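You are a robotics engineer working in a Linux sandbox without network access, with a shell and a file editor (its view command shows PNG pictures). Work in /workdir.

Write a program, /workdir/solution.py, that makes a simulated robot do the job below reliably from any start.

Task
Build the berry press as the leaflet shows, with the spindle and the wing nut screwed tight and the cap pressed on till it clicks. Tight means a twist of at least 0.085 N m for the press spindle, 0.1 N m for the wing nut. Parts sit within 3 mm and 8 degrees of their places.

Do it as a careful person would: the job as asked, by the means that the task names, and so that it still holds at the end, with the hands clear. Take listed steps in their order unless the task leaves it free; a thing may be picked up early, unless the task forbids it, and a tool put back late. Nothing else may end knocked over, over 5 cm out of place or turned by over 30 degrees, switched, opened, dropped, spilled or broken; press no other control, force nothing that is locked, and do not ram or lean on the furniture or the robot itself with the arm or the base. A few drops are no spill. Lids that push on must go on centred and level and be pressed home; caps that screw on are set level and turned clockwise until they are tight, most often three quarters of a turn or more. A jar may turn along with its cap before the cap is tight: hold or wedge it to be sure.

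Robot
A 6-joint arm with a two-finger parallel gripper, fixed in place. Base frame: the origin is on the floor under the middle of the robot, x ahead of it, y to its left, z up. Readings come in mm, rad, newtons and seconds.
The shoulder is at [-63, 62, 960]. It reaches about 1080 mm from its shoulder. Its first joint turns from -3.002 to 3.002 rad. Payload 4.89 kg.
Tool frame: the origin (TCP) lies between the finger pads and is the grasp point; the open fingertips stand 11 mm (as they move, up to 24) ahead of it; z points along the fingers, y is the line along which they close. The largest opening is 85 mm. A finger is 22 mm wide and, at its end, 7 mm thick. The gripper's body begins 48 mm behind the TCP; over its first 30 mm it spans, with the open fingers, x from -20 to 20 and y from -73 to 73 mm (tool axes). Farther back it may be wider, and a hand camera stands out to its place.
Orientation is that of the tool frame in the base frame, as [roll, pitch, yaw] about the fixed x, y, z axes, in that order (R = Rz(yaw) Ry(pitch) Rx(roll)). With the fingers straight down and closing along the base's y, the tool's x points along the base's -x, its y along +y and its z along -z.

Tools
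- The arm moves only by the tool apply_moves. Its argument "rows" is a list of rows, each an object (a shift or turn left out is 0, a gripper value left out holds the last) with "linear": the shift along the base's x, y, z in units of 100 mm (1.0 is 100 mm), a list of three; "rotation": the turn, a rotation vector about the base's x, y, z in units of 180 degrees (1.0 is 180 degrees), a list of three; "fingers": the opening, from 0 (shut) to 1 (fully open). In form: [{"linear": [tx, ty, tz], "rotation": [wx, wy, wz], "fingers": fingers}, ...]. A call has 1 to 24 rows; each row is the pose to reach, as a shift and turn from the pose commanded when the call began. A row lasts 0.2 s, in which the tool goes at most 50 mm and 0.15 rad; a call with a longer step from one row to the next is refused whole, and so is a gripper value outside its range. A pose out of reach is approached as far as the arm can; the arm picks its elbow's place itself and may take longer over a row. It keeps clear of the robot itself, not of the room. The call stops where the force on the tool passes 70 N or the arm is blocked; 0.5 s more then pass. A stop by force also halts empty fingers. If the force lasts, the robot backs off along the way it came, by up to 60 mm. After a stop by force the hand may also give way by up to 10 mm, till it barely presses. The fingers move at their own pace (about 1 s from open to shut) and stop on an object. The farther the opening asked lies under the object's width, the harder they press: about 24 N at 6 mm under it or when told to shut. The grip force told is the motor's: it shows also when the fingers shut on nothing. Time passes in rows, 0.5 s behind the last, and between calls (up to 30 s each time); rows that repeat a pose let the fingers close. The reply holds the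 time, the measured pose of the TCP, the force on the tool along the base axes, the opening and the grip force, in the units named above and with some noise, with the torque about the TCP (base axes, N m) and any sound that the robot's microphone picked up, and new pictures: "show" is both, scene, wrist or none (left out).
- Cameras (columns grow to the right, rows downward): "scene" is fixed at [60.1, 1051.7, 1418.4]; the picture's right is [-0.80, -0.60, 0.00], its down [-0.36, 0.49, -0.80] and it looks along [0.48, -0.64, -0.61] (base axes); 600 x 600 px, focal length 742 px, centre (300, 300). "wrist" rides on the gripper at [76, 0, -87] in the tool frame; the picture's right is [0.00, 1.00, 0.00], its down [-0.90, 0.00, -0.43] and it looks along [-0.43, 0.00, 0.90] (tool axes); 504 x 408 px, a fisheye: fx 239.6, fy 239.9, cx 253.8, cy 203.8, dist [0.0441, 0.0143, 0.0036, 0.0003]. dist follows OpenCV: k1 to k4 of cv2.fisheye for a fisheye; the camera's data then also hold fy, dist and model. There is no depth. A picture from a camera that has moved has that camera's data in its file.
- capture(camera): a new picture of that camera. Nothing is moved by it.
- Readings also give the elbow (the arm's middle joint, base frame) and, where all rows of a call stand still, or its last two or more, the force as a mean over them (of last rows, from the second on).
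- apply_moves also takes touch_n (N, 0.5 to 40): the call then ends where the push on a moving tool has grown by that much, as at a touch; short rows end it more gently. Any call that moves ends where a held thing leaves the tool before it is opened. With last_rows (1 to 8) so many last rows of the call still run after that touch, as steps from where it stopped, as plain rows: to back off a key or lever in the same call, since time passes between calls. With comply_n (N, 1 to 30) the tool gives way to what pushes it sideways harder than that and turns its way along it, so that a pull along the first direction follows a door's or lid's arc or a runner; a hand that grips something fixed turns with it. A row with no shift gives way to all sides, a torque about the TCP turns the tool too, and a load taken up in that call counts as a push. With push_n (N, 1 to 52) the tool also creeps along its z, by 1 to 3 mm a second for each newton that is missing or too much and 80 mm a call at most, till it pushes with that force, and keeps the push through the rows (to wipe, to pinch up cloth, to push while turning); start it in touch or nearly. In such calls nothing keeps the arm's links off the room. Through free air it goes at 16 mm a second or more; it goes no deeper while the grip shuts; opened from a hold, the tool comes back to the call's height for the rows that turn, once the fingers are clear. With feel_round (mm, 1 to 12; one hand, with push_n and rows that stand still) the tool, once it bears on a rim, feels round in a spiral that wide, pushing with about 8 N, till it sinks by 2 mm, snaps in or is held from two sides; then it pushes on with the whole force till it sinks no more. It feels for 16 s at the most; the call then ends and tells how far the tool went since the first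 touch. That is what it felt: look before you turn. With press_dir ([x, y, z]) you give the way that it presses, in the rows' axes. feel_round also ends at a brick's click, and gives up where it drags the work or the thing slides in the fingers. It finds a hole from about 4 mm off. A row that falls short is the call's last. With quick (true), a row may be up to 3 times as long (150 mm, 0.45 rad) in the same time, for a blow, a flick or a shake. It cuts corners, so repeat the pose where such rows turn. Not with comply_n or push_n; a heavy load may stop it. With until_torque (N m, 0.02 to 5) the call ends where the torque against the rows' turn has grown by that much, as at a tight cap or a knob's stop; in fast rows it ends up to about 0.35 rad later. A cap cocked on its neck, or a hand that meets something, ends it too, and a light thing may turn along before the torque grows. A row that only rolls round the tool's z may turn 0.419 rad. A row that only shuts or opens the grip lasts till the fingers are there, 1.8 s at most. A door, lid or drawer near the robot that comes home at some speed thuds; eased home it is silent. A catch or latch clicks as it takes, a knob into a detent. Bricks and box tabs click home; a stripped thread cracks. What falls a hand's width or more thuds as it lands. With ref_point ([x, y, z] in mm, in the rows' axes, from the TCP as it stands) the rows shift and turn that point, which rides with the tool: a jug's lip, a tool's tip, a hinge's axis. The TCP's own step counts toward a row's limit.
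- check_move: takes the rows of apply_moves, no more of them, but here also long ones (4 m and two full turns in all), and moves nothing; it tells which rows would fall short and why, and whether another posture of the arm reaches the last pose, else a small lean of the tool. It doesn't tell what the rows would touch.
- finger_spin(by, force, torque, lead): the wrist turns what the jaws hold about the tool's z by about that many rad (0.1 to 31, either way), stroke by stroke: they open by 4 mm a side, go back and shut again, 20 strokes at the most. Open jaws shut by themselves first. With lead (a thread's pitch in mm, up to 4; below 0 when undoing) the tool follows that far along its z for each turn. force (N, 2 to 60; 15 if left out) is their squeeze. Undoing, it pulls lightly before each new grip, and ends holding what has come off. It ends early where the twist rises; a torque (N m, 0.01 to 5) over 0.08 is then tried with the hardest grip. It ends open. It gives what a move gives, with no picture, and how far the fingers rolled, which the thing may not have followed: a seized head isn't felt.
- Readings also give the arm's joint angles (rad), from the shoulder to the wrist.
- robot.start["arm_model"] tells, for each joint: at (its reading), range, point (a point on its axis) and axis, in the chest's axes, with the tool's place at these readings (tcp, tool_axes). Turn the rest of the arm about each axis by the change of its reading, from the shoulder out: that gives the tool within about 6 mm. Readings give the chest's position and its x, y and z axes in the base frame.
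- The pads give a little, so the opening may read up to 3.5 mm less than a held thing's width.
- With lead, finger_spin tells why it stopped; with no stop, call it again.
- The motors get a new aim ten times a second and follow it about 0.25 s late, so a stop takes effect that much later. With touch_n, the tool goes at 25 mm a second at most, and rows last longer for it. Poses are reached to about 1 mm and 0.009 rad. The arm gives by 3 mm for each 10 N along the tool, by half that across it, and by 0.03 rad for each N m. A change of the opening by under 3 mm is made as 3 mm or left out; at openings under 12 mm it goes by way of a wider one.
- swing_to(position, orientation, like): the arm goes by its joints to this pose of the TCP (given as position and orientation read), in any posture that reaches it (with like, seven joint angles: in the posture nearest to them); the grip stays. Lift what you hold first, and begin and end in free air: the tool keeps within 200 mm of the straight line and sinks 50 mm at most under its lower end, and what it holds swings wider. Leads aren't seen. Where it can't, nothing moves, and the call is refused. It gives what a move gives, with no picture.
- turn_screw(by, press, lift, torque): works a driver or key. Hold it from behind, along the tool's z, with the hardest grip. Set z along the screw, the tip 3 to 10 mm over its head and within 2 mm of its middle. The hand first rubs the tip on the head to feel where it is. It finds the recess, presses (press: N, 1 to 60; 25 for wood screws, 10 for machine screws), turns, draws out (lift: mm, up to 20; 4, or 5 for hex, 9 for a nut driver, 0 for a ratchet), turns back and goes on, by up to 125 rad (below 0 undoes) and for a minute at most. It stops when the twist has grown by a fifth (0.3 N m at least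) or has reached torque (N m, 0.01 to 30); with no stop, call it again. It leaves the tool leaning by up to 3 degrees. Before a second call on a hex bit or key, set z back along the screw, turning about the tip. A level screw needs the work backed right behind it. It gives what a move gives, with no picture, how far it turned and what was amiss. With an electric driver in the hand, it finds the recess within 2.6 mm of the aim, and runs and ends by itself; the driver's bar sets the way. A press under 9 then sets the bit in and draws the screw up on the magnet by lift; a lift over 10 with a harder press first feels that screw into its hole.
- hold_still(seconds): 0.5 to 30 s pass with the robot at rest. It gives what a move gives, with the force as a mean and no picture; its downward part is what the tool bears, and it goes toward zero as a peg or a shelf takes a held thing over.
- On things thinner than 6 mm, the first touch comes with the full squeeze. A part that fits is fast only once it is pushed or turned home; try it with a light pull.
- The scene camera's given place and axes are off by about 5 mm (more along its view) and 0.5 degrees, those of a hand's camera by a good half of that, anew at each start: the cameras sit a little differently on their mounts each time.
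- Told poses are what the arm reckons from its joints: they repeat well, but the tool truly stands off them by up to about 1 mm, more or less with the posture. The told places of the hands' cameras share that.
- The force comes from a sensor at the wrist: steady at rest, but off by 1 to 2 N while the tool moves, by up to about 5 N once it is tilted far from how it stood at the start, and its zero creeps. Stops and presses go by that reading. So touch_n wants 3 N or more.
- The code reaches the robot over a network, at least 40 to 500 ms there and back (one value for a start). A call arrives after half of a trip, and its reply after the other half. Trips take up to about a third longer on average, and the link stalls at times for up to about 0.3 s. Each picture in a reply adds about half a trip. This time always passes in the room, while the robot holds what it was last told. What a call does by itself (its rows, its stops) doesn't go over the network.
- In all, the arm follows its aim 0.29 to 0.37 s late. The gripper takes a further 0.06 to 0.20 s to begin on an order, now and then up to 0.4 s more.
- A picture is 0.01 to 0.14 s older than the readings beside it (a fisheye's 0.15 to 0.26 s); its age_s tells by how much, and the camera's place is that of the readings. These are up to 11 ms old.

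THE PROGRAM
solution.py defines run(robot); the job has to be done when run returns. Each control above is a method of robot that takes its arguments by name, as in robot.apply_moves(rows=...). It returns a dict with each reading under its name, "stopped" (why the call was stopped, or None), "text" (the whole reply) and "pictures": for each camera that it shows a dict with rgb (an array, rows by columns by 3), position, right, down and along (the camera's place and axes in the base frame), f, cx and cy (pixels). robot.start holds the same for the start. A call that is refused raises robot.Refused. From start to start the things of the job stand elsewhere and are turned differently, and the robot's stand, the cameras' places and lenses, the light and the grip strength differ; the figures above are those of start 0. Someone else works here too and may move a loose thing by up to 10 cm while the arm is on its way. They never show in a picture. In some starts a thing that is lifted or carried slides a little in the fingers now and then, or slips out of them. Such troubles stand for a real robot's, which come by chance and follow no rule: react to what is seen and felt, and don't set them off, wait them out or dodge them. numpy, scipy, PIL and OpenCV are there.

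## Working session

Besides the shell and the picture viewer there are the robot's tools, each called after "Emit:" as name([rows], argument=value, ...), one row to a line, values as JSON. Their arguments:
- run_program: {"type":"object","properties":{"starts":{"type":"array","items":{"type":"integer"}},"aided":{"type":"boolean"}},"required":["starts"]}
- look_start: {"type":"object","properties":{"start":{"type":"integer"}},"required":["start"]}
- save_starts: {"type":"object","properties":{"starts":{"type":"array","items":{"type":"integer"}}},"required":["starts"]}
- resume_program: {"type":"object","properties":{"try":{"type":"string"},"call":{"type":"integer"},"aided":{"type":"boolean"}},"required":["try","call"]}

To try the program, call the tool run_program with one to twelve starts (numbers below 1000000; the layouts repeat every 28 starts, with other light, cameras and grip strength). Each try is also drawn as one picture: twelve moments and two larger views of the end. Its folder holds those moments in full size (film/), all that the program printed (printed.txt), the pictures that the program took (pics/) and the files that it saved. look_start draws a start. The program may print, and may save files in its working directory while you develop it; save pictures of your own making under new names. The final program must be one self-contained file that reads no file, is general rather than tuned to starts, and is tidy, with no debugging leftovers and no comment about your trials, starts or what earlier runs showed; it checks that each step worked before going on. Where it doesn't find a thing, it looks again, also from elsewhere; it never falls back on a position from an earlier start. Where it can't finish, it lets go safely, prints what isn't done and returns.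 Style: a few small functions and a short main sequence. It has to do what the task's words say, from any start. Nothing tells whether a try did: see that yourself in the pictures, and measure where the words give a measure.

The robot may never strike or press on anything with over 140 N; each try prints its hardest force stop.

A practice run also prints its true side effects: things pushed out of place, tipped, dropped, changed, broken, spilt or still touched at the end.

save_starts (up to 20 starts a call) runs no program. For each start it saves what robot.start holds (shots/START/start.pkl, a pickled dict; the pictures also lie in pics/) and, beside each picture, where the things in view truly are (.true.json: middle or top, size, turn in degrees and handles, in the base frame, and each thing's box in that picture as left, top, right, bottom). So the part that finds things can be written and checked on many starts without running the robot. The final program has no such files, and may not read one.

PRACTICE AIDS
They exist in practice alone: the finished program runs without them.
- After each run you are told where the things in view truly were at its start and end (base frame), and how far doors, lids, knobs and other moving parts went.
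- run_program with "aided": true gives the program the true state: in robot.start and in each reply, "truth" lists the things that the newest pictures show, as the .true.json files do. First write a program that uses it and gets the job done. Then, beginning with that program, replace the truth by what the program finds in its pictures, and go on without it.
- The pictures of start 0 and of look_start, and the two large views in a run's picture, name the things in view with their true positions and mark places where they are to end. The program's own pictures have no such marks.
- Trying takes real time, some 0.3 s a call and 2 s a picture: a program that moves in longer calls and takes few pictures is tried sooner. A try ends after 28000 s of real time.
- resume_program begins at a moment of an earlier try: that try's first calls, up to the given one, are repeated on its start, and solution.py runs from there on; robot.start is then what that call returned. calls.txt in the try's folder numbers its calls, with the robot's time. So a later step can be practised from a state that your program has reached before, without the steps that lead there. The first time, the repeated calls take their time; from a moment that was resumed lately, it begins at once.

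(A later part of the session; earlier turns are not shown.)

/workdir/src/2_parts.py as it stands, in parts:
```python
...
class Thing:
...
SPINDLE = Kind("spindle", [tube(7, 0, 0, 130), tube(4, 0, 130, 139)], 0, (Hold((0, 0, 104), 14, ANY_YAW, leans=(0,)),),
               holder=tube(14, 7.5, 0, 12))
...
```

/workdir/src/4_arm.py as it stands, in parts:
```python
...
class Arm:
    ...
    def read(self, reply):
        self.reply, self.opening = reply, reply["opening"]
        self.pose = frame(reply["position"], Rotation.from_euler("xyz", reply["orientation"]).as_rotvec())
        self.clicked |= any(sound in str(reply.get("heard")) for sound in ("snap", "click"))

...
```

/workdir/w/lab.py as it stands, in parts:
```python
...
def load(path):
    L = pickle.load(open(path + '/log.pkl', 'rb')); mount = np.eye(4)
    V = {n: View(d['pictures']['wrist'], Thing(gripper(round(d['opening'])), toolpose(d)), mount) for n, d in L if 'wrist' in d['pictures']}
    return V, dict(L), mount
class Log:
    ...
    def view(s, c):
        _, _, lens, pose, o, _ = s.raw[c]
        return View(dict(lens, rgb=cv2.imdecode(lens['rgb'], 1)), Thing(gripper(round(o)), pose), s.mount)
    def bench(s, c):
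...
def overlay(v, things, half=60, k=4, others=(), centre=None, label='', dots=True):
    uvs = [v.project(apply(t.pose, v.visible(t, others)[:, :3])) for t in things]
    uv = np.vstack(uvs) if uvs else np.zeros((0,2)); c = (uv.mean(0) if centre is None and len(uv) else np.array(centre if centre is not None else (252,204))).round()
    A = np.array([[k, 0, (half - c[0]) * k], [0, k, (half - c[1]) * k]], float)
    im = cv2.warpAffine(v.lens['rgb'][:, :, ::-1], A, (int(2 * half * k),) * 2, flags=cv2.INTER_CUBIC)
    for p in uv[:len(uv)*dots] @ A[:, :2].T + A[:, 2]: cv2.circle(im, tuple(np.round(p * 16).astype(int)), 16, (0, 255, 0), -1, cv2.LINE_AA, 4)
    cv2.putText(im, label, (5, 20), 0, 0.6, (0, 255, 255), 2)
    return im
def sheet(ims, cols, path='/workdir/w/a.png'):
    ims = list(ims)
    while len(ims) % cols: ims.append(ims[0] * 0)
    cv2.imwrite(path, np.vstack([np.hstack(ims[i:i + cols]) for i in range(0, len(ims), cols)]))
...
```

Emit:
run_program(starts=[20,22,10,11,4,19], aided=true)

```text
start 20: the program ran to its end; ended at 1122 s after 500 calls; force stops 0; side effects: none; picture: runs/020_start20/film.png
truly, at the start (base frame, mm): iron press pan middle [324.0, 529.0, 769.0], turned 53.0 degrees; oak stave middle [325.0, 850.0, 785.0], turned 0.0 degrees; oak stave middle [325.0, 805.0, 785.0], turned 0.0 degrees; oak stave middle [325.0, 760.0, 785.0], turned 0.0 degrees; oak stave middle [325.0, 715.0, 785.0], turned 0.0 degrees; oak stave middle [325.0, 670.0, 785.0], turned 0.0 degrees; oak stave middle [385.0, 850.0, 785.0], turned 0.0 degrees; oak stave middle [385.0, 805.0, 785.0], turned 0.0 degrees; oak stave middle [385.0, 760.0, 785.0], turned 0.0 degrees; oak stave middle [385.0, 715.0, 785.0], turned 0.0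 degrees; oak stave middle [385.0, 670.0, 785.0], turned 0.0 degrees; steel hoop middle [495.0, 760.0, 757.0], turned -90.0 degrees; pressing plate middle [505.0, 260.0, 783.0], turned -90.0 degrees; pressing block middle [400.0, 355.0, 757.0], turned -90.0 degrees; pressing block middle [330.0, 355.0, 757.0], turned -90.0 degrees; thrust washer middle [400.0, 265.0, 754.0], turned -90.0 degrees
truly, at the end (base frame, mm): iron press pan middle [324.0, 529.0, 769.0], turned 53.0 degrees; oak stave middle [288.0, 576.0, 809.0], turned 35.0 degrees; oak stave middle [315.0, 488.0, 809.0], turned -1.0 degrees; oak stave middle [318.0, 584.0, 809.0], turned -1.0 degrees; oak stave middle [287.0, 497.0, 809.0], turned -37.0 degrees; oak stave middle [363.0, 550.0, 809.0], turned 107.0 degrees; oak stave middle [345.0, 575.0, 809.0], turned -37.0 degrees; oak stave middle [270.0, 522.0, 809.0], turned 107.0 degrees; oak stave middle [362.0, 520.0, 809.0], turned 71.0 degrees; oak stave middle [270.0, 551.0, 809.0], turned 71.0 degrees; oak stave middle [344.0, 496.0, 809.0], turned 34.0 degrees; steel hoop middle [316.0, 537.0, 835.0], turned 53.0 degrees; pressing plate middle [316.0, 535.0, 817.0], turned -67.0 degrees; pressing block middle [316.0, 535.0, 857.0], turned -127.0 degrees; pressing block middle [316.0, 535.0, 871.0], turned 143.0 degrees; thrust washer middle [316.0, 535.0, 882.0], turned -66.0 degrees
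[0.55, 0.53]
[ 880.2 c370]   grip w 26 yaw -28 lean 0 gap 3.3 | yaw 53 lean 0 gap 6.0 |
[ 883.6 c372]   stayed wing nut True d[-0.2 -0.   0. ] r[0.  0.  0.1] s 0.56
[ 886.4 c373]   feel -0.1  [-0.1  0.1] F [0.5, -0.4, 0.0] o 39.6
[ 896.3 c378]   load d[0. 0. 0.] r[0. 0. 0.] o 26.0 
[ 896.3 c378]   stayed pan True d[0.4 0.  0. ] r[0. 0. 0.] s 0.33
[ 900.4 c380]   feel 7.7 touch [-0.1 -0.1] F [0.7, -1.3, -0.1] o 26.0
[ 902.8 c381]    call apply_moves {'push_n': 10, 'press_dir': [0, 0, -1]} stopped: None heard: None [316.3, 535.2, 920.8] F [-0.3, -1.8, 9.3] T [-0.12, 0.18, -0.01] o 26.0 []
[ 908.3 c382]    call apply_moves {'push_n': 5} stopped: None heard: None [316.1, 535.7, 919.8] F [-1.4, -8.3, 5.9] T [-0.07, 0.11, 0.02] o 26.0 []
[1042.3 c454]    call apply_moves {'until_torque': 0.18} stopped: stopped in row 5: the torque grew by the amount asked; the commanded pose is now the measured one heard: None [316.2, 535.7, 911.8] F [0.1, -0.8, -0.1] T [-0.04, 0.06, -0.3] o 25.2 []
[1051.4 c461]   SITS wing nut True d[ 0.8 -0.  -0. ] r[-0.2 -0.3 -0.1] s 0.15
[1057.7 c465] measure True 0.52 cap [369.9 140.6 750.5] yaw 85.8 tilt 90.0 s 0.52 d[-0.  -0.6 -0.1] r[-0.6  0.   0. ] [0.61, 0.36]
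[1057.7 c465]   grip w 21.6 yaw 86 lean 50 gap 2.9 | yaw 60 lean 40 gap 3.1 |
[1063.4 c467]   stayed cap True d[ 0.   0.8 -3.3] r[ 0.3  0.  -0. ] s 0.56
[1066.1 c468]   feel 0.1  [ 0.5 -0.1] F [-1.8, 1.5, -2.7] o 35.6
[1075.4 c472]   feel 2.8 touch [ 0.1 -0.2] F [2.8, 2.7, 2.3] o 21.6
[1084.7 c478] measure True 0.66 cap [375.9 196.1 749.8] yaw 0.0 tilt 0.0 s 0.66 d[1.6 0.2 0. ] r[ -0.    0.2 -60. ] [0.63, 0.62]
[1084.7 c478]   grip w 21.6 yaw 0 lean 0 gap 7.1 | yaw 53 lean 0 gap 9.9 |
[1088.0 c480]   stayed cap True d[ 0.  -0.2  0. ] r[0. 0. 0.] s 0.59
[1090.8 c481]   feel -0.1  [ 0.2 -0.2] F [0.5, -0.3, -0.3] o 36.0
[1097.8 c485]   load d[0. 0. 0.] r[0. 0. 0.] o 22.0 
[1097.8 c485]   stayed pan True d[0.6 0.1 0. ] r[0. 0. 0.] s 0.31
[1101.7 c487]   feel 0.8 touch [-0.2 -0.5] F [0.5, -0.2, 0.3] o 22.0
[1109.4 c492]   feel 3.8 touch [ 0.3 -0.2] F [0.6, -0.1, 1.0] o 0.0
[1111.8 c493]    call apply_moves {'push_n': 15} stopped: None heard: None [316.7, 536.0, 948.4] F [-1.2, -2.0, 16.1] T [-0.1, 0.15, 0.02] o 0.0 []
[1114.1 c494]    call apply_moves {'push_n': 30} stopped: None heard: snap [316.2, 535.7, 947.3] F [-2.7, -4.1, 29.1] T [-0.18, 0.22, 0.01] o 0.0 []
[1121.0 c499]   SITS cap True d[ 0.4  0.1 -1.4] r[0.2 0.8 0. ] s 0.40
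The press is built.
[1122.5 c500] cpu 56 views 131

start 22: the program ran to its end; ended at 608 s after 286 calls; force stops 0; side effects: none; picture: runs/020_start22/film.png
truly, at the start (base frame, mm): iron press pan middle [362.0, 542.0, 769.0], turned 13.0 degrees; oak stave middle [325.0, 850.0, 785.0], turned 0.0 degrees; oak stave middle [325.0, 805.0, 785.0], turned 0.0 degrees; oak stave middle [325.0, 760.0, 785.0], turned 0.0 degrees; oak stave middle [325.0, 715.0, 785.0], turned 0.0 degrees; oak stave middle [325.0, 670.0, 785.0], turned 0.0 degrees; oak stave middle [385.0, 850.0, 785.0], turned 0.0 degrees; oak stave middle [385.0, 805.0, 785.0], turned 0.0 degrees; oak stave middle [385.0, 760.0, 785.0], turned 0.0 degrees; oak stave middle [385.0, 715.0, 785.0], turned 0.0 degrees; oak stave middle [385.0, 670.0, 785.0], turned 0.0 degrees; steel hoop middle [495.0, 760.0, 757.0], turned -90.0 degrees; pressing plate middle [505.0, 260.0, 783.0], turned -90.0 degrees; pressing block middle [400.0, 355.0, 757.0], turned -90.0 degrees; pressing block middle [300.0, 369.0, 757.0], turned 1.0 degrees; thrust washer middle [425.0, 95.0, 744.0], turned -87.0 degrees
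truly, at the end (base frame, mm): iron press pan middle [362.0, 542.0, 769.0], turned 13.0 degrees; oak stave middle [364.0, 599.0, 809.0], turned -5.0 degrees; oak stave middle [327.0, 514.0, 809.0], turned 139.0 degrees; oak stave middle [390.0, 588.0, 809.0], turned 139.0 degrees; oak stave middle [310.0, 541.0, 809.0], turned 103.0 degrees; oak stave middle [403.0, 533.0, 809.0], turned 67.0 degrees; oak stave middle [405.0, 562.0, 809.0], turned -77.0 degrees; oak stave middle [314.0, 572.0, 809.0], turned 67.0 degrees; oak stave middle [385.0, 511.0, 809.0], turned 31.0 degrees; oak stave middle [335.0, 594.0, 809.0], turned 31.0 degrees; oak stave middle [356.0, 503.0, 809.0], turned -5.0 degrees; steel hoop middle [356.0, 551.0, 835.0], turned 13.0 degrees; pressing plate middle [505.0, 260.0, 783.0], turned -90.0 degrees; pressing block middle [400.0, 355.0, 757.0], turned -90.0 degrees; pressing block middle [300.0, 369.0, 757.0], turned 1.0 degrees; thrust washer middle [425.0, 95.0, 744.0], turned -87.0 degrees
 -0.2] r[0. 0. 0.] [0.27, 0.18]
[ 528.2 c262]   grip w 14 yaw 30 lean 0 gap 10.0 | yaw 43 lean 0 gap 10.0 |
[ 531.3 c264]   stayed spindle True d[1.8 0.9 0. ] r[0. 0. 0.] s 0.33
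[ 535.2 c265]   feel 0.4  [0.4 0.1] F [-0.8, -1.0, 0.9] o 27.6
[ 541.1 c269]   load d[4.5 0.  2.6] r[ 0.  -2.3  0. ] o 13.9 
[ 541.1 c269]   stayed pan True d[ 0.6 -0.1  0. ] r[ 0.  0. -0.] s 0.35
[ 543.4 c271]   load d[4.5 0.  2.6] r[ 0.  -2.3  0. ] o 13.9 
[ 543.4 c271]   stayed pan True d[ 0.1 -0.   0. ] r[0. 0. 0.] s 0.34
[ 550.2 c273]   feel 6.2 touch [0.4 0.3] F [0.2, -1.3, 0.0] o 13.9
[ 552.6 c274]    call apply_moves {'push_n': 10, 'press_dir': [0, 0, -1]} stopped: None heard: None [361.2, 553.8, 909.6] F [0.0, -2.1, 8.6] T [0.24, -0.01, 0.02] o 13.9 []
[ 553.6 c275]   feel 6.0 touch [0.3 0.2] F [0.3, -0.5, 0.7] o 13.9
[ 571.0 c276]    call apply_moves {'push_n': 10, 'press_dir': [0, 0, -1], 'feel_round': 4} stopped: None heard: None [360.9, 554.6, 908.1] F [0.1, -1.1, 7.4] T [0.04, -0.01, 0.01] o 13.7 []
[ 572.1 c277]   feel 4.4 touch [0.9 0.1] F [0.6, -0.4, 1.3] o 13.7
[ 592.4 c278]    call finger_spin {'by': 15, 'force': 15, 'torque': 0.12, 'lead': 1.0} stopped: the grip shut on nothing heard: None [361.4, 554.8, 905.3] F [-0.5, -0.9, 0.0] T [0.16, -0.08, 0.02] o 0.0 []
[ 594.6 c279]    call finger_spin {'by': 15, 'force': 15, 'torque': 0.12, 'lead': 1.0} stopped: the jaws are shut, and hold nothing heard: None [361.4, 554.8, 905.3] F [-0.8, -1.0, -0.3] T [0.16, -0.12, 0.03] o 0.0 []
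[ 597.0 c280]    call finger_spin {'by': 15, 'force': 15, 'torque': 0.12, 'lead': 1.0} stopped: the jaws are shut, and hold nothing heard: None [361.4, 554.8, 905.3] F [-0.9, -1.1, -0.3] T [0.18, -0.13, 0.01] o 0.0 []
[ 599.2 c281]    call finger_spin {'by': 15, 'force': 15, 'torque': 0.12, 'lead': 1.0} stopped: the jaws are shut, and hold nothing heard: None [361.4, 554.8, 905.3] F [-0.4, -0.7, -0.3] T [0.12, -0.06, 0.02] o 0.0 []
[ 601.5 c282]    call finger_spin {'by': 15, 'force': 15, 'torque': 0.12, 'lead': 1.0} stopped: the jaws are shut, and hold nothing heard: None [361.4, 554.8, 905.3] F [-0.8, -1.3, -0.2] T [0.21, -0.13, 0.02] o 0.0 []
[ 603.7 c283]    call finger_spin {'by': 15, 'force': 15, 'torque': 0.12, 'lead': 1.0} stopped: the jaws are shut, and hold nothing heard: None [361.4, 554.8, 905.3] F [-0.5, -1.1, -0.2] T [0.19, -0.08, 0.02] o 0.0 []
Stopped: the spindle did not come tight. Not done: spindle, plate, block, block, washer, wing nut, cap.
[ 607.8 c286] cpu 45 views 87

start 10: the program ran to its end; ended at 1101 s after 511 calls; force stops 0; side effects: none; picture: runs/020_start10/film.png
truly, at the start (base frame, mm): iron press pan middle [555.0, 420.0, 769.0], turned -90.0 degrees; oak stave middle [425.0, 750.0, 785.0], turned 0.0 degrees; oak stave middle [425.0, 705.0, 785.0], turned 0.0 degrees; oak stave middle [425.0, 660.0, 785.0], turned 0.0 degrees; oak stave middle [425.0, 615.0, 785.0], turned 0.0 degrees; oak stave middle [425.0, 570.0, 785.0], turned 0.0 degrees; oak stave middle [485.0, 750.0, 785.0], turned 0.0 degrees; oak stave middle [485.0, 705.0, 785.0], turned 0.0 degrees; oak stave middle [485.0, 660.0, 785.0], turned 0.0 degrees; oak stave middle [485.0, 615.0, 785.0], turned 0.0 degrees; oak stave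 middle [485.0, 570.0, 785.0], turned 0.0 degrees; steel hoop middle [595.0, 660.0, 757.0], turned -90.0 degrees; pressing plate middle [605.0, 160.0, 783.0], turned -90.0 degrees; pressing block middle [390.0, 331.0, 757.0], turned -117.0 degrees; pressing block middle [430.0, 255.0, 757.0], turned -90.0 degrees; thrust washer middle [624.0, 58.0, 754.0], turned 83.0 degrees
truly, at the end (base frame, mm): iron press pan middle [555.0, 420.0, 769.0], turned -90.0 degrees; oak stave middle [611.0, 404.0, 809.0], turned 72.0 degrees; oak stave middle [537.0, 459.0, 809.0], turned 36.0 degrees; oak stave middle [593.0, 381.0, 809.0], turned 36.0 degrees; oak stave middle [565.0, 468.0, 809.0], turned 0.0 degrees; oak stave middle [537.0, 381.0, 809.0], turned -36.0 degrees; oak stave middle [566.0, 371.0, 809.0], turned 0.0 degrees; oak stave middle [594.0, 459.0, 809.0], turned -36.0 degrees; oak stave middle [519.0, 405.0, 809.0], turned 108.0 degrees; oak stave middle [612.0, 434.0, 809.0], turned 108.0 degrees; oak stave middle [519.0, 434.0, 809.0], turned 72.0 degrees; steel hoop middle [565.0, 418.0, 835.0], turned 90.0 degrees; pressing plate middle [565.0, 419.0, 817.0], turned -59.0 degrees; pressing block middle [565.0, 419.0, 857.0], turned -90.0 degrees; pressing block middle [566.0, 419.0, 871.0], turned 180.0 degrees; thrust washer middle [565.0, 419.0, 882.0], turned 113.0 degrees
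26.0
[ 865.2 c379]    call apply_moves {'push_n': 5} stopped: None heard: None [564.4, 420.3, 920.0] F [-1.5, 5.9, 3.2] T [0.07, -0.02, 0.0] o 26.0 []
[ 992.6 c451]    call apply_moves {'until_torque': 0.18} stopped: stopped in row 5: the torque grew by the amount asked; the commanded pose is now the measured one heard: None [564.7, 419.2, 911.7] F [-0.2, 0.2, 0.9] T [0.1, 0.03, -0.18] o 25.6 []
[1002.0 c458]   SITS wing nut True d[0.2 0.1 0.4] r[ 0.2 -0.3  1.5] s 0.23
[1008.7 c462] measure True 0.54 cap [410.2   3.  758.7] yaw 0.0 tilt 0.0 s 0.54 d[ 0.1  0.7 -0. ] r[-0.  0. -0.] [0.59, 0.45]
[1008.7 c462]   grip w 21.6 yaw -60 lean 40 gap 3.3 | yaw -60 lean 50 gap 2.9 |
[1014.0 c464]   stayed cap True d[-0.9 -2.2  0. ] r[0. 0. 0.] s 0.59
[1016.7 c465]   feel 0.4  [ 0.2 -0.5] F [1.4, -1.1, 1.6] o 35.6
[1026.0 c469]   feel 1.6 touch [0.5 0.5] F [-3.5, 0.9, 1.6] o 21.6
[1035.7 c475] measure True 0.53 cap [431.   84.8 760.6] yaw 119.9 tilt 90.0 s 0.53 d[ 0.9 -0.3 -2.4] r[  -0.2   -0.1 -179.8] [0.47, 0.52]
[1035.7 c475]   grip w 21.6 yaw -60 lean 50 gap 2.9 | yaw -60 lean 40 gap 3.1 |
[1040.9 c477]   stayed cap True d[ 0.  -0.2 -3.1] r[-0.3  0.   0. ] s 0.55
[1043.5 c478]   feel 0.1  [-0.1 -0.2] F [1.6, -1.2, 2.2] o 35.6
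[1052.8 c482]   feel 2.2 touch [-0.5  0.1] F [-2.7, 0.5, 1.3] o 21.6
[1061.9 c488] measure True 0.65 cap [424.8  93.3 749.9] yaw 0.0 tilt 0.0 s 0.65 d[-1.2  0.3  0.7] r[  -0.2   -0.1 -120.2] [0.63, 0.6]
[1061.9 c488]   grip w 21.6 yaw 0 lean 0 gap 7.1 | yaw 30 lean 0 gap 9.9 |
[1065.0 c490]   stayed cap True d[-0.5  0.3  0. ] r[0. 0. 0.] s 0.61
[1067.7 c491]   feel 0.0  [-0.1  0. ] F [0.0, 0.1, 1.3] o 35.2
[1074.4 c495]   load d[0. 0. 0.] r[ 0.  0. -0.] o 21.6 
[1074.4 c495]   stayed pan True d[0.5 0.4 0. ] r[ 0.   0.  -0.1] s 0.32
[1077.7 c497]   feel 7.5 touch [ 0. -0.] F [-0.1, 0.4, 0.7] o 21.6
[1080.0 c498]    call apply_moves {'push_n': 10, 'press_dir': [0, 0, -1]} stopped: None heard: None [565.3, 419.7, 934.0] F [-0.5, 0.0, 9.6] T [0.07, 0.06, 0.0] o 21.6 []
[1088.0 c503]   feel 3.4 touch [ 0.4 -0.6] F [0.2, 0.0, 2.2] o 0.0
[1090.4 c504]    call apply_moves {'push_n': 15} stopped: None heard: None [565.6, 419.0, 948.3] F [-1.8, -0.5, 13.9] T [-0.07, 0.12, 0.0] o 0.0 []
[1092.7 c505]    call apply_moves {'push_n': 30} stopped: None heard: snap [565.2, 419.2, 947.3] F [-5.2, -2.8, 29.9] T [-0.09, 0.22, 0.0] o 0.0 []
[1099.4 c510]   SITS cap True d[ 0.2  0.2 -2.3] r[-0.5 -1.  -0. ] s 0.41
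The press is built.
[1100.8 c511] cpu 55 views 135

start 11: the program ran to its end; ended at 1121 s after 489 calls; force stops 0; side effects: none; picture: runs/020_start11/film.png
truly, at the start (base frame, mm): iron press pan middle [555.0, 520.0, 769.0], turned -90.0 degrees; oak stave middle [425.0, 850.0, 785.0], turned 0.0 degrees; oak stave middle [425.0, 805.0, 785.0], turned 0.0 degrees; oak stave middle [425.0, 760.0, 785.0], turned 0.0 degrees; oak stave middle [425.0, 715.0, 785.0], turned 0.0 degrees; oak stave middle [425.0, 670.0, 785.0], turned 0.0 degrees; oak stave middle [485.0, 850.0, 785.0], turned 0.0 degrees; oak stave middle [485.0, 805.0, 785.0], turned 0.0 degrees; oak stave middle [485.0, 760.0, 785.0], turned 0.0 degrees; oak stave middle [485.0, 715.0, 785.0], turned 0.0 degrees; oak stave middle [485.0, 670.0, 785.0], turned 0.0 degrees; steel hoop middle [595.0, 760.0, 757.0], turned -90.0 degrees; pressing plate middle [605.0, 260.0, 783.0], turned -90.0 degrees; pressing block middle [500.0, 355.0, 757.0], turned -90.0 degrees; pressing block middle [430.0, 355.0, 757.0], turned -90.0 degrees; thrust washer middle [423.0, 147.0, 753.0], turned -76.0 degrees
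truly, at the end (base frame, mm): iron press pan middle [555.0, 520.0, 769.0], turned -90.0 degrees; oak stave middle [612.0, 505.0, 809.0], turned -108.0 degrees; oak stave middle [537.0, 559.0, 809.0], turned 36.0 degrees; oak stave middle [594.0, 480.0, 809.0], turned 36.0 degrees; oak stave middle [566.0, 569.0, 809.0], turned 0.0 degrees; oak stave middle [537.0, 481.0, 809.0], turned -36.0 degrees; oak stave middle [566.0, 471.0, 809.0], turned 0.0 degrees; oak stave middle [594.0, 559.0, 809.0], turned -36.0 degrees; oak stave middle [520.0, 505.0, 809.0], turned 108.0 degrees; oak stave middle [612.0, 535.0, 809.0], turned 108.0 degrees; oak stave middle [519.0, 534.0, 809.0], turned 72.0 degrees; steel hoop middle [567.0, 519.0, 835.0], turned 90.0 degrees; pressing plate middle [565.0, 520.0, 817.0], turned -60.0 degrees; pressing block middle [566.0, 520.0, 857.0], turned -90.0 degrees; pressing block middle [566.0, 520.0, 871.0], turned -180.0 degrees; thrust washer middle [566.0, 520.0, 882.0], turned 38.0 degrees
1.3
[ 883.7 c361]   load d[0. 0. 0.] r[0. 0. 0.] o 27.5 TRUE [-0.5 -1.2 -0.2] tilt 0 (nom 0)
[ 883.7 c361]   stayed pan True d[0.5 0.6 0. ] r[ 0.   0.  -0.4] s 0.34
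[ 889.3 c363]   feel 2.0 touch [-0.1 -0.2] F [0.5, -0.5, 2.3] o 27.5
[ 897.5 c369]   SITS washer True d[ 0.3  0.6 -0.4] r[-0.  -0.2  0. ] s 0.58
[ 903.9 c373] measure True 0.49 wing nut [390.  287.3 750.1] yaw -4.8 tilt 0.0 s 0.49 d[ 0.2  0.2 -0. ] r[0.  0.  0.1] [0.45, 0.51]
[ 903.9 c373]   grip w 26 yaw -5 lean 0 gap 3.3 | yaw 90 lean 0 gap 6.0 |
[ 907.3 c375]   stayed wing nut True d[-0.  -0.1  0. ] r[ 0.   0.  -0.1] s 0.42
[ 910.3 c376]   feel 0.7  [0.2 0.5] F [0.3, -0.7, 1.9] o 40.0
[ 918.7 c380]   load d[0. 0. 0.] r[ 0.  0. -0.] o 25.9 
[ 918.7 c380]   stayed pan True d[0.  0.5 0. ] r[ 0.   0.  -0.1] s 0.35
[ 923.0 c382]   feel 6.6 touch [-0.4  0.2] F [-0.3, 0.5, 1.3] o 25.9
[ 925.5 c383]    call apply_moves {'push_n': 10, 'press_dir': [0, 0, -1]} stopped: None heard: None [563.9, 521.1, 921.9] F [-2.5, 0.1, 8.0] T [0.09, 0.19, 0.0] o 25.9 []
[ 931.1 c384]    call apply_moves {'push_n': 5} stopped: None heard: None [564.4, 520.5, 921.1] F [-3.7, 2.0, 3.9] T [0.16, 0.25, 0.02] o 25.9 []
[1064.6 c456]    call apply_moves {'until_torque': 0.18} stopped: stopped in row 4: the torque grew by the amount asked; the commanded pose is now the measured one heard: None [564.3, 520.5, 912.2] F [0.7, -0.5, 1.8] T [0.13, 0.15, -0.23] o 25.3 []
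[1074.3 c463]   SITS wing nut True d[ 0.3 -0.1  0.9] r[0.1 0.1 1.2] s 0.18
[1081.2 c467] measure True 0.67 cap [526.   77.  739.8] yaw -0.0 tilt 0.0 s 0.67 d[ 0.4  0.1 -0.1] r[-0.  0. -0.] [0.63, 0.65]
[1081.2 c467]   grip w 21.6 yaw -0 lean 0 gap 7.0 | yaw 30 lean 0 gap 9.9 |
[1084.7 c469]   stayed cap True d[ 0.1 -0.2  0. ] r[0. 0. 0.] s 0.61
[1087.6 c470]   feel 0.0  [0.5 0. ] F [0.9, -1.0, 2.1] o 35.2
[1094.8 c474]   load d[0. 0. 0.] r[0. 0. 0.] o 21.6 
[1094.8 c474]   stayed pan True d[0.3 1.1 0. ] r[ 0.   0.  -0.4] s 0.30
[1098.9 c476]   feel 0.6  [0. 0.] F [1.0, -0.7, 4.5] o 21.6
[1107.0 c481]   feel 3.7 touch [0.1 0.2] F [0.8, -0.8, 2.8] o 0.0
[1109.4 c482]    call apply_moves {'push_n': 15} stopped: None heard: None [565.1, 520.7, 948.7] F [0.8, -0.5, 15.3] T [0.17, 0.12, 0.01] o 0.0 []
[1111.9 c483]    call apply_moves {'push_n': 30} stopped: None heard: snap [564.9, 520.9, 947.8] F [-2.7, -3.5, 29.2] T [0.03, 0.28, 0.01] o 0.0 []
[1119.1 c488]   SITS cap True d[ 0.1  0.5 -1.9] r[-0.8 -0.6  0. ] s 0.43
The press is built.
[1120.7 c489] cpu 55 views 132

start 4: the program ran to its end; ended at 1108 s after 471 calls; force stops 0; side effects: none; picture: runs/020_start4/film.png
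truly, at the start (base frame, mm): iron press pan middle [644.0, 557.0, 769.0], turned -90.0 degrees; oak stave middle [475.0, 850.0, 785.0], turned 0.0 degrees; oak stave middle [475.0, 805.0, 785.0], turned 0.0 degrees; oak stave middle [475.0, 760.0, 785.0], turned 0.0 degrees; oak stave middle [475.0, 715.0, 785.0], turned 0.0 degrees; oak stave middle [475.0, 670.0, 785.0], turned 0.0 degrees; oak stave middle [535.0, 850.0, 785.0], turned 0.0 degrees; oak stave middle [535.0, 805.0, 785.0], turned 0.0 degrees; oak stave middle [535.0, 760.0, 785.0], turned 0.0 degrees; oak stave middle [535.0, 715.0, 785.0], turned 0.0 degrees; oak stave middle [535.0, 670.0, 785.0], turned 0.0 degrees; steel hoop middle [645.0, 760.0, 757.0], turned -90.0 degrees; pressing plate middle [507.0, 116.0, 778.0], turned 79.0 degrees; pressing block middle [550.0, 355.0, 757.0], turned -90.0 degrees; pressing block middle [443.0, 387.0, 757.0], turned -14.0 degrees; thrust washer middle [617.0, 97.0, 744.0], turned -49.0 degrees
truly, at the end (base frame, mm): iron press pan middle [644.0, 557.0, 769.0], turned -90.0 degrees; oak stave middle [700.0, 542.0, 809.0], turned -109.0 degrees; oak stave middle [626.0, 597.0, 809.0], turned 36.0 degrees; oak stave middle [683.0, 518.0, 809.0], turned 35.0 degrees; oak stave middle [655.0, 606.0, 809.0], turned 0.0 degrees; oak stave middle [625.0, 518.0, 809.0], turned -36.0 degrees; oak stave middle [654.0, 509.0, 809.0], turned 180.0 degrees; oak stave middle [683.0, 597.0, 809.0], turned -36.0 degrees; oak stave middle [608.0, 543.0, 809.0], turned 107.0 degrees; oak stave middle [701.0, 572.0, 809.0], turned 108.0 degrees; oak stave middle [608.0, 573.0, 809.0], turned 71.0 degrees; steel hoop middle [654.0, 557.0, 835.0], turned 89.0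 degrees; pressing plate middle [655.0, 557.0, 817.0], turned 104.0 degrees; pressing block middle [655.0, 558.0, 857.0], turned -91.0 degrees; pressing block middle [654.0, 557.0, 871.0], turned 0.0 degrees; thrust washer middle [654.0, 557.0, 882.0], turned -50.0 degrees
 gap 7.0 |
[ 856.8 c339]   stayed washer True d[-0.1  0.3  0. ] r[ 0.  0. -0.] s 0.44
[ 859.5 c340]   feel -0.1  [0.4 0. ] F [0.1, -0.1, 0.2] o 42.0
[ 867.7 c344]   load d[0. 0. 0.] r[0. 0. 0.] o 27.6 TRUE [-0.6 -0.   0.5] tilt 0 (nom 0)
[ 867.7 c344]   stayed pan True d[ 0.4 -0.1  0. ] r[ 0.  0. -0.] s 0.36
[ 873.5 c346]   feel 2.2 touch [-0.5 -0.2] F [-0.3, -0.5, 0.1] o 27.6
[ 883.0 c352]   SITS washer True d[ 0.5  0.2 -1. ] r[-0.1 -0.1 -0. ] s 0.45
[ 889.9 c356] measure True 0.53 wing nut [459.3 229.9 749.9] yaw 100.5 tilt 0.0 s 0.53 d[-0.7  0.1 -0.1] r[ 0.   0.  -0.1] [0.49, 0.55]
[ 889.9 c356]   grip w 26 yaw 101 lean 0 gap 3.1 | yaw 90 lean 0 gap 6.0 |
[ 895.1 c358]   stayed wing nut True d[-0.1 -0.9  0. ] r[0.  0.  0.1] s 0.54
[ 898.1 c359]   feel 0.6  [0.  0.3] F [0.0, -0.5, 1.1] o 40.1
[ 905.2 c363]   load d[0. 0. 0.] r[0. 0. 0.] o 26.0 
[ 905.2 c363]   stayed pan True d[-0.   0.8  0. ] r[ 0.   0.  -0.2] s 0.38
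[ 909.9 c365]   feel 2.2 touch [ 0.4 -0.8] F [-0.5, -0.6, 0.9] o 26.0
[ 915.5 c366]    call apply_moves {'push_n': 5} stopped: None heard: None [654.1, 557.4, 920.7] F [-1.8, -3.3, 3.7] T [0.03, 0.01, 0.04] o 26.0 []
[1051.0 c438]    call apply_moves {'until_torque': 0.18} stopped: stopped in row 5: the torque grew by the amount asked; the commanded pose is now the measured one heard: None [654.2, 557.6, 911.8] F [-0.4, -0.6, 1.2] T [0.03, -0.05, -0.18] o 25.3 []
[1061.0 c445]   SITS wing nut True d[-0.2 -0.6  0.2] r[-0.2 -0.5 -0.1] s 0.17
[1067.6 c449] measure True 0.63 cap [549.8 195.  749.9] yaw -0.0 tilt 0.0 s 0.63 d[-0.2 -0.7  0.1] r[-0.  0. -0.] [0.6, 0.6]
[1067.6 c449]   grip w 21.6 yaw -0 lean 0 gap 7.2 | yaw 30 lean 0 gap 9.9 |
[1071.0 c451]   stayed cap True d[-0.1 -0.2  0. ] r[0. 0. 0.] s 0.59
[1074.0 c452]   feel -0.1  [-0.1 -0.7] F [-0.4, -0.4, 0.3] o 35.5
[1081.4 c456]   load d[0. 0. 0.] r[0. 0. 0.] o 22.0 
[1081.4 c456]   stayed pan True d[0.3 0.5 0. ] r[ 0.   0.  -0.1] s 0.34
[1085.8 c458]   feel 0.7 touch [ 0.1 -0.2] F [-0.1, -0.8, 1.3] o 22.0
[1094.0 c463]   feel 3.2 touch [ 0.  -0.1] F [0.0, 0.1, 1.6] o 0.0
[1096.5 c464]    call apply_moves {'push_n': 15} stopped: None heard: None [654.2, 557.3, 948.1] F [-1.5, -1.1, 15.0] T [-0.08, 0.05, 0.01] o 0.0 []
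[1098.9 c465]    call apply_moves {'push_n': 30} stopped: None heard: snap [654.0, 557.1, 947.0] F [-3.1, -2.1, 30.8] T [-0.15, 0.19, 0.01] o 0.0 []
[1106.2 c470]   SITS cap True d[ 0.5  0.5 -2.4] r[-1.1 -1.1  0. ] s 0.48
The press is built.
[1107.9 c471] cpu 52 views 125

start 19: the program ran to its end; ended at 980 s after 469 calls; force stops 0; side effects: none; picture: runs/020_start19/film.png
truly, at the start (base frame, mm): iron press pan middle [489.0, 573.0, 769.0], turned 137.0 degrees; oak stave middle [399.0, 902.0, 785.0], turned 2.0 degrees; oak stave middle [400.0, 857.0, 785.0], turned 2.0 degrees; oak stave middle [402.0, 812.0, 785.0], turned 2.0 degrees; oak stave middle [403.0, 767.0, 785.0], turned 2.0 degrees; oak stave middle [405.0, 722.0, 785.0], turned 2.0 degrees; oak stave middle [459.0, 904.0, 785.0], turned 2.0 degrees; oak stave middle [460.0, 859.0, 785.0], turned 2.0 degrees; oak stave middle [462.0, 814.0, 785.0], turned 2.0 degrees; oak stave middle [463.0, 769.0, 785.0], turned 2.0 degrees; oak stave middle [465.0, 724.0, 785.0], turned 2.0 degrees; steel hoop middle [572.0, 818.0, 757.0], turned -88.0 degrees; pressing plate middle [598.0, 318.0, 783.0], turned -88.0 degrees; pressing block middle [490.0, 410.0, 757.0], turned -88.0 degrees; pressing block middle [395.0, 378.0, 757.0], turned 56.0 degrees; thrust washer middle [467.0, 200.0, 752.0], turned -6.0 degrees
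truly, at the end (base frame, mm): iron press pan middle [489.0, 573.0, 769.0], turned 137.0 degrees; oak stave middle [441.0, 541.0, 809.0], turned -61.0 degrees; oak stave middle [531.0, 559.0, 809.0], turned -97.0 degrees; oak stave middle [434.0, 571.0, 809.0], turned 84.0 degrees; oak stave middle [518.0, 532.0, 809.0], turned 47.0 degrees; oak stave middle [473.0, 613.0, 809.0], turned 12.0 degrees; oak stave middle [447.0, 598.0, 809.0], turned -133.0 degrees; oak stave middle [492.0, 518.0, 809.0], turned 11.0 degrees; oak stave middle [503.0, 609.0, 809.0], turned -25.0 degrees; oak stave middle [463.0, 521.0, 809.0], turned -24.0 degrees; oak stave middle [525.0, 589.0, 809.0], turned 119.0 degrees; steel hoop middle [482.0, 565.0, 835.0], turned -43.0 degrees; pressing plate middle [483.0, 566.0, 817.0], turned -70.0 degrees; pressing block middle [483.0, 565.0, 857.0], turned 137.0 degrees; pressing block middle [483.0, 565.0, 871.0], turned 48.0 degrees; thrust washer middle [483.0, 565.0, 882.0], turned -50.0 degrees
an 12 gap 2.5 | yaw 48 lean 23 gap 7.0 |
[ 760.7 c337]   stayed washer True d[-0.3  0.6 -0.4] r[-0. -0. -0.] s 0.51
[ 762.9 c338]   feel -0.0  [-0.2 -0.2] F [0.0, 0.3, 0.5] o 42.1
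[ 769.4 c342]   load d[0. 0. 0.] r[ 0. -0. -0.] o 27.7 TRUE [-0.1 -0.5 -1.4] tilt 2 (nom 0)
[ 769.4 c342]   stayed pan True d[0.2 0.2 0. ] r[ 0.  0. -0.] s 0.36
[ 774.4 c344]   feel 1.8 touch [-0.3 -0.3] F [-0.1, 1.5, 1.6] o 27.7
[ 782.1 c350]   SITS washer True d[ 0.2 -0.2 -0.9] r[0.2 0.1 0. ] s 0.52
[ 787.5 c354] measure True 0.50 wing nut [424.1 287.6 749.9] yaw 92.1 tilt 0.0 s 0.50 d[ 0.9  0.2 -0.1] r[ 0.   0.  -1.4] [0.48, 0.5]
[ 787.5 c354]   grip w 26 yaw 92 lean 0 gap 3.1 | yaw -42 lean 0 gap 6.0 |
[ 792.1 c356]   stayed wing nut True d[0.2 0.3 0. ] r[ 0.  0. -0.] s 0.53
[ 794.6 c357]   feel 0.1  [ 0.4 -0.2] F [0.0, 0.6, 0.9] o 40.6
[ 800.8 c361]   load d[ 0. -0.  0.] r[ 0.  0. -0.] o 26.1 
[ 800.8 c361]   stayed pan True d[-0.2  0.3  0. ] r[0.  0.  0.3] s 0.41
[ 804.7 c363]   feel 2.2 touch [0.3 0.7] F [0.2, 1.6, 0.9] o 26.1
[ 810.2 c364]    call apply_moves {'push_n': 5} stopped: None heard: None [482.6, 566.2, 920.1] F [0.8, 5.9, 5.1] T [-0.18, 0.05, 0.02] o 26.1 []
[ 931.4 c436]    call apply_moves {'until_torque': 0.18} stopped: stopped in row 4: the torque grew by the amount asked; the commanded pose is now the measured one heard: None [482.9, 565.0, 911.2] F [-0.3, 1.2, 0.9] T [-0.1, 0.0, -0.04] o 25.7 []
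[ 939.9 c443]   SITS wing nut True d[ 0.7  0.2 -1.2] r[ 0.2 -0.1  0.4] s 0.21
[ 945.7 c447] measure True 0.57 cap [397.2 210.5 749.8] yaw 0.0 tilt 0.0 s 0.57 d[ 0.1  0.4 -0.1] r[0. 0. 0.] [0.61, 0.47]
[ 945.7 c447]   grip w 21.6 yaw 0 lean 0 gap 7.0 | yaw 48 lean 0 gap 9.9 |
[ 948.8 c449]   stayed cap True d[0.1 0.  0. ] r[0. 0. 0.] s 0.56
[ 951.1 c450]   feel 0.2  [-0.1 -0.2] F [0.3, 0.8, 0.7] o 35.1
[ 957.3 c454]   load d[0. 0. 0.] r[0. 0. 0.] o 21.8 
[ 957.3 c454]   stayed pan True d[-0.4  0.5  0. ] r[0.  0.  0.1] s 0.33
[ 960.8 c456]   feel 0.5 touch [-0.1 -0.1] F [-0.1, 0.9, 1.3] o 21.8
[ 968.0 c461]   feel 3.7 touch [0.1 0.2] F [0.1, 1.1, 1.6] o 0.0
[ 970.2 c462]    call apply_moves {'push_n': 15} stopped: None heard: None [483.3, 565.9, 948.2] F [-0.6, 0.3, 14.6] T [-0.12, 0.06, 0.0] o 0.0 []
[ 972.4 c463]    call apply_moves {'push_n': 30} stopped: None heard: snap [482.9, 565.8, 947.1] F [-4.0, -2.7, 30.8] T [-0.28, 0.15, 0.0] o 0.0 []
[ 978.9 c468]   SITS cap True d[ 0.1 -0.1 -1.7] r[1.  0.4 0. ] s 0.42
The press is built.
[ 980.0 c469] cpu 52 views 126
```

```bash
cd /workdir; cp -r src w/src_020; grep -c Trying runs/020*/printed.txt; grep -h -B3 "Trying" runs/020*/printed.txt | cut -c1-200; grep -h "load d" runs/020*/printed.txt | grep -v "load d\[ *-\?0\. *-\?0\. *-\?0\.\]" | cut -c1-140; python3 - <<'E'
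exec(open('w/lab.py').read())
ims=[]
for r,ids in (('020_start22',(269,271)),('018_start0',(266,268,270)),('018_start22',(271,))):
    L=Log(r)
    for c in ids:
        v=L.view(c); b=L.bench(c); t=Thing(SPINDLE,v.hand.pose@b.load.as_taken)
        ims.append(overlay(v,[t],60,4,label=r+' '+str(c)))
sheet(ims,3)
E
```

```text
runs/020_start10/printed.txt:1
runs/020_start11/printed.txt:1
runs/020_start19/printed.txt:0
runs/020_start20/printed.txt:0
runs/020_start22/printed.txt:0
runs/020_start4/printed.txt:0
[ 687.5 c279]   stayed plate True d[ 0.1 -0.1  0. ] r[0. 0. 0.] s 0.67
[ 690.2 c280]   feel 0.4  [-0.4 -0. ] F [-0.3, 0.0, 0.8] o 43.2
[ 693.0 c282]    call apply_moves {} stopped: stopped in row 3: the held thing left the tool; the commanded pose is now the measured one heard: None [605.2, 159.6, 844.5] F [0.1, 0.0, 0.3] T [0.02, 0.
Trying again: the plate slipped out of the fingers.
--
[ 835.3 c335]   stayed washer True d[-0.1  0.   0. ] r[ 0.  0. -0.] s 0.29
[ 837.8 c336]   feel -0.3  [-0.1  0.4] F [1.1, 0.0, 2.5] o 41.9
[ 839.6 c337]    call apply_moves {} stopped: stopped in row 1: the held thing left the tool; the commanded pose is now the measured one heard: None [423.2, 140.0, 775.1] F [1.0, -0.6, 2.2] T [0.01, 0
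Trying again: the fingers missed the washer.
[ 499.9 c258]   load d[3.3 0.  1. ] r[ 0.  -1.7  0. ] o 14.0 
[ 475.2 c258]   load d[3.3 0.  1.5] r[ 0.  -1.7  0. ] o 14.0 
[ 503.3 c247]   load d[0. 0. 3.] r[-0. -0. -0.] o 12.0 TRUE [-0.9 -0.5 -0.2] tilt 0 (nom 0)
[ 505.6 c249]   load d[0. 0. 3.] r[-0. -0. -0.] o 12.0 TRUE [-0.7 -0.2 -0.3] tilt 0 (nom 0)
[ 539.2 c269]   load d[-21.   -0.   -1.5] r[-0.  10.9  0. ] o 14.0 
[ 811.2 c334]   load d[-0.   0.  -3.5] r[ 0.  0. -0.] o 28.1 TRUE [ 1.  -0.5  2.6] tilt 0 (nom 0)
[ 813.5 c336]   load d[-0.  0. -3.] r[ 0.  0. -0.] o 28.1 TRUE [ 0.8 -0.5  2.1] tilt 0 (nom 0)
[ 541.1 c269]   load d[4.5 0.  2.6] r[ 0.  -2.3  0. ] o 13.9 
[ 543.4 c271]   load d[4.5 0.  2.6] r[ 0.  -2.3  0. ] o 13.9 
[ 324.1 c146]   load d[-0.6  0.  -3. ] r[ 0.   0.6 -0. ] o 8.7 TRUE [-0.4 -0.2  3.3] tilt 1 (nom 0)
[ 326.6 c148]   load d[-0.6  0.  -3. ] r[ 0.   0.6 -0. ] o 8.7 TRUE [0.4 0.3 2.8] tilt 0 (nom 1)
```

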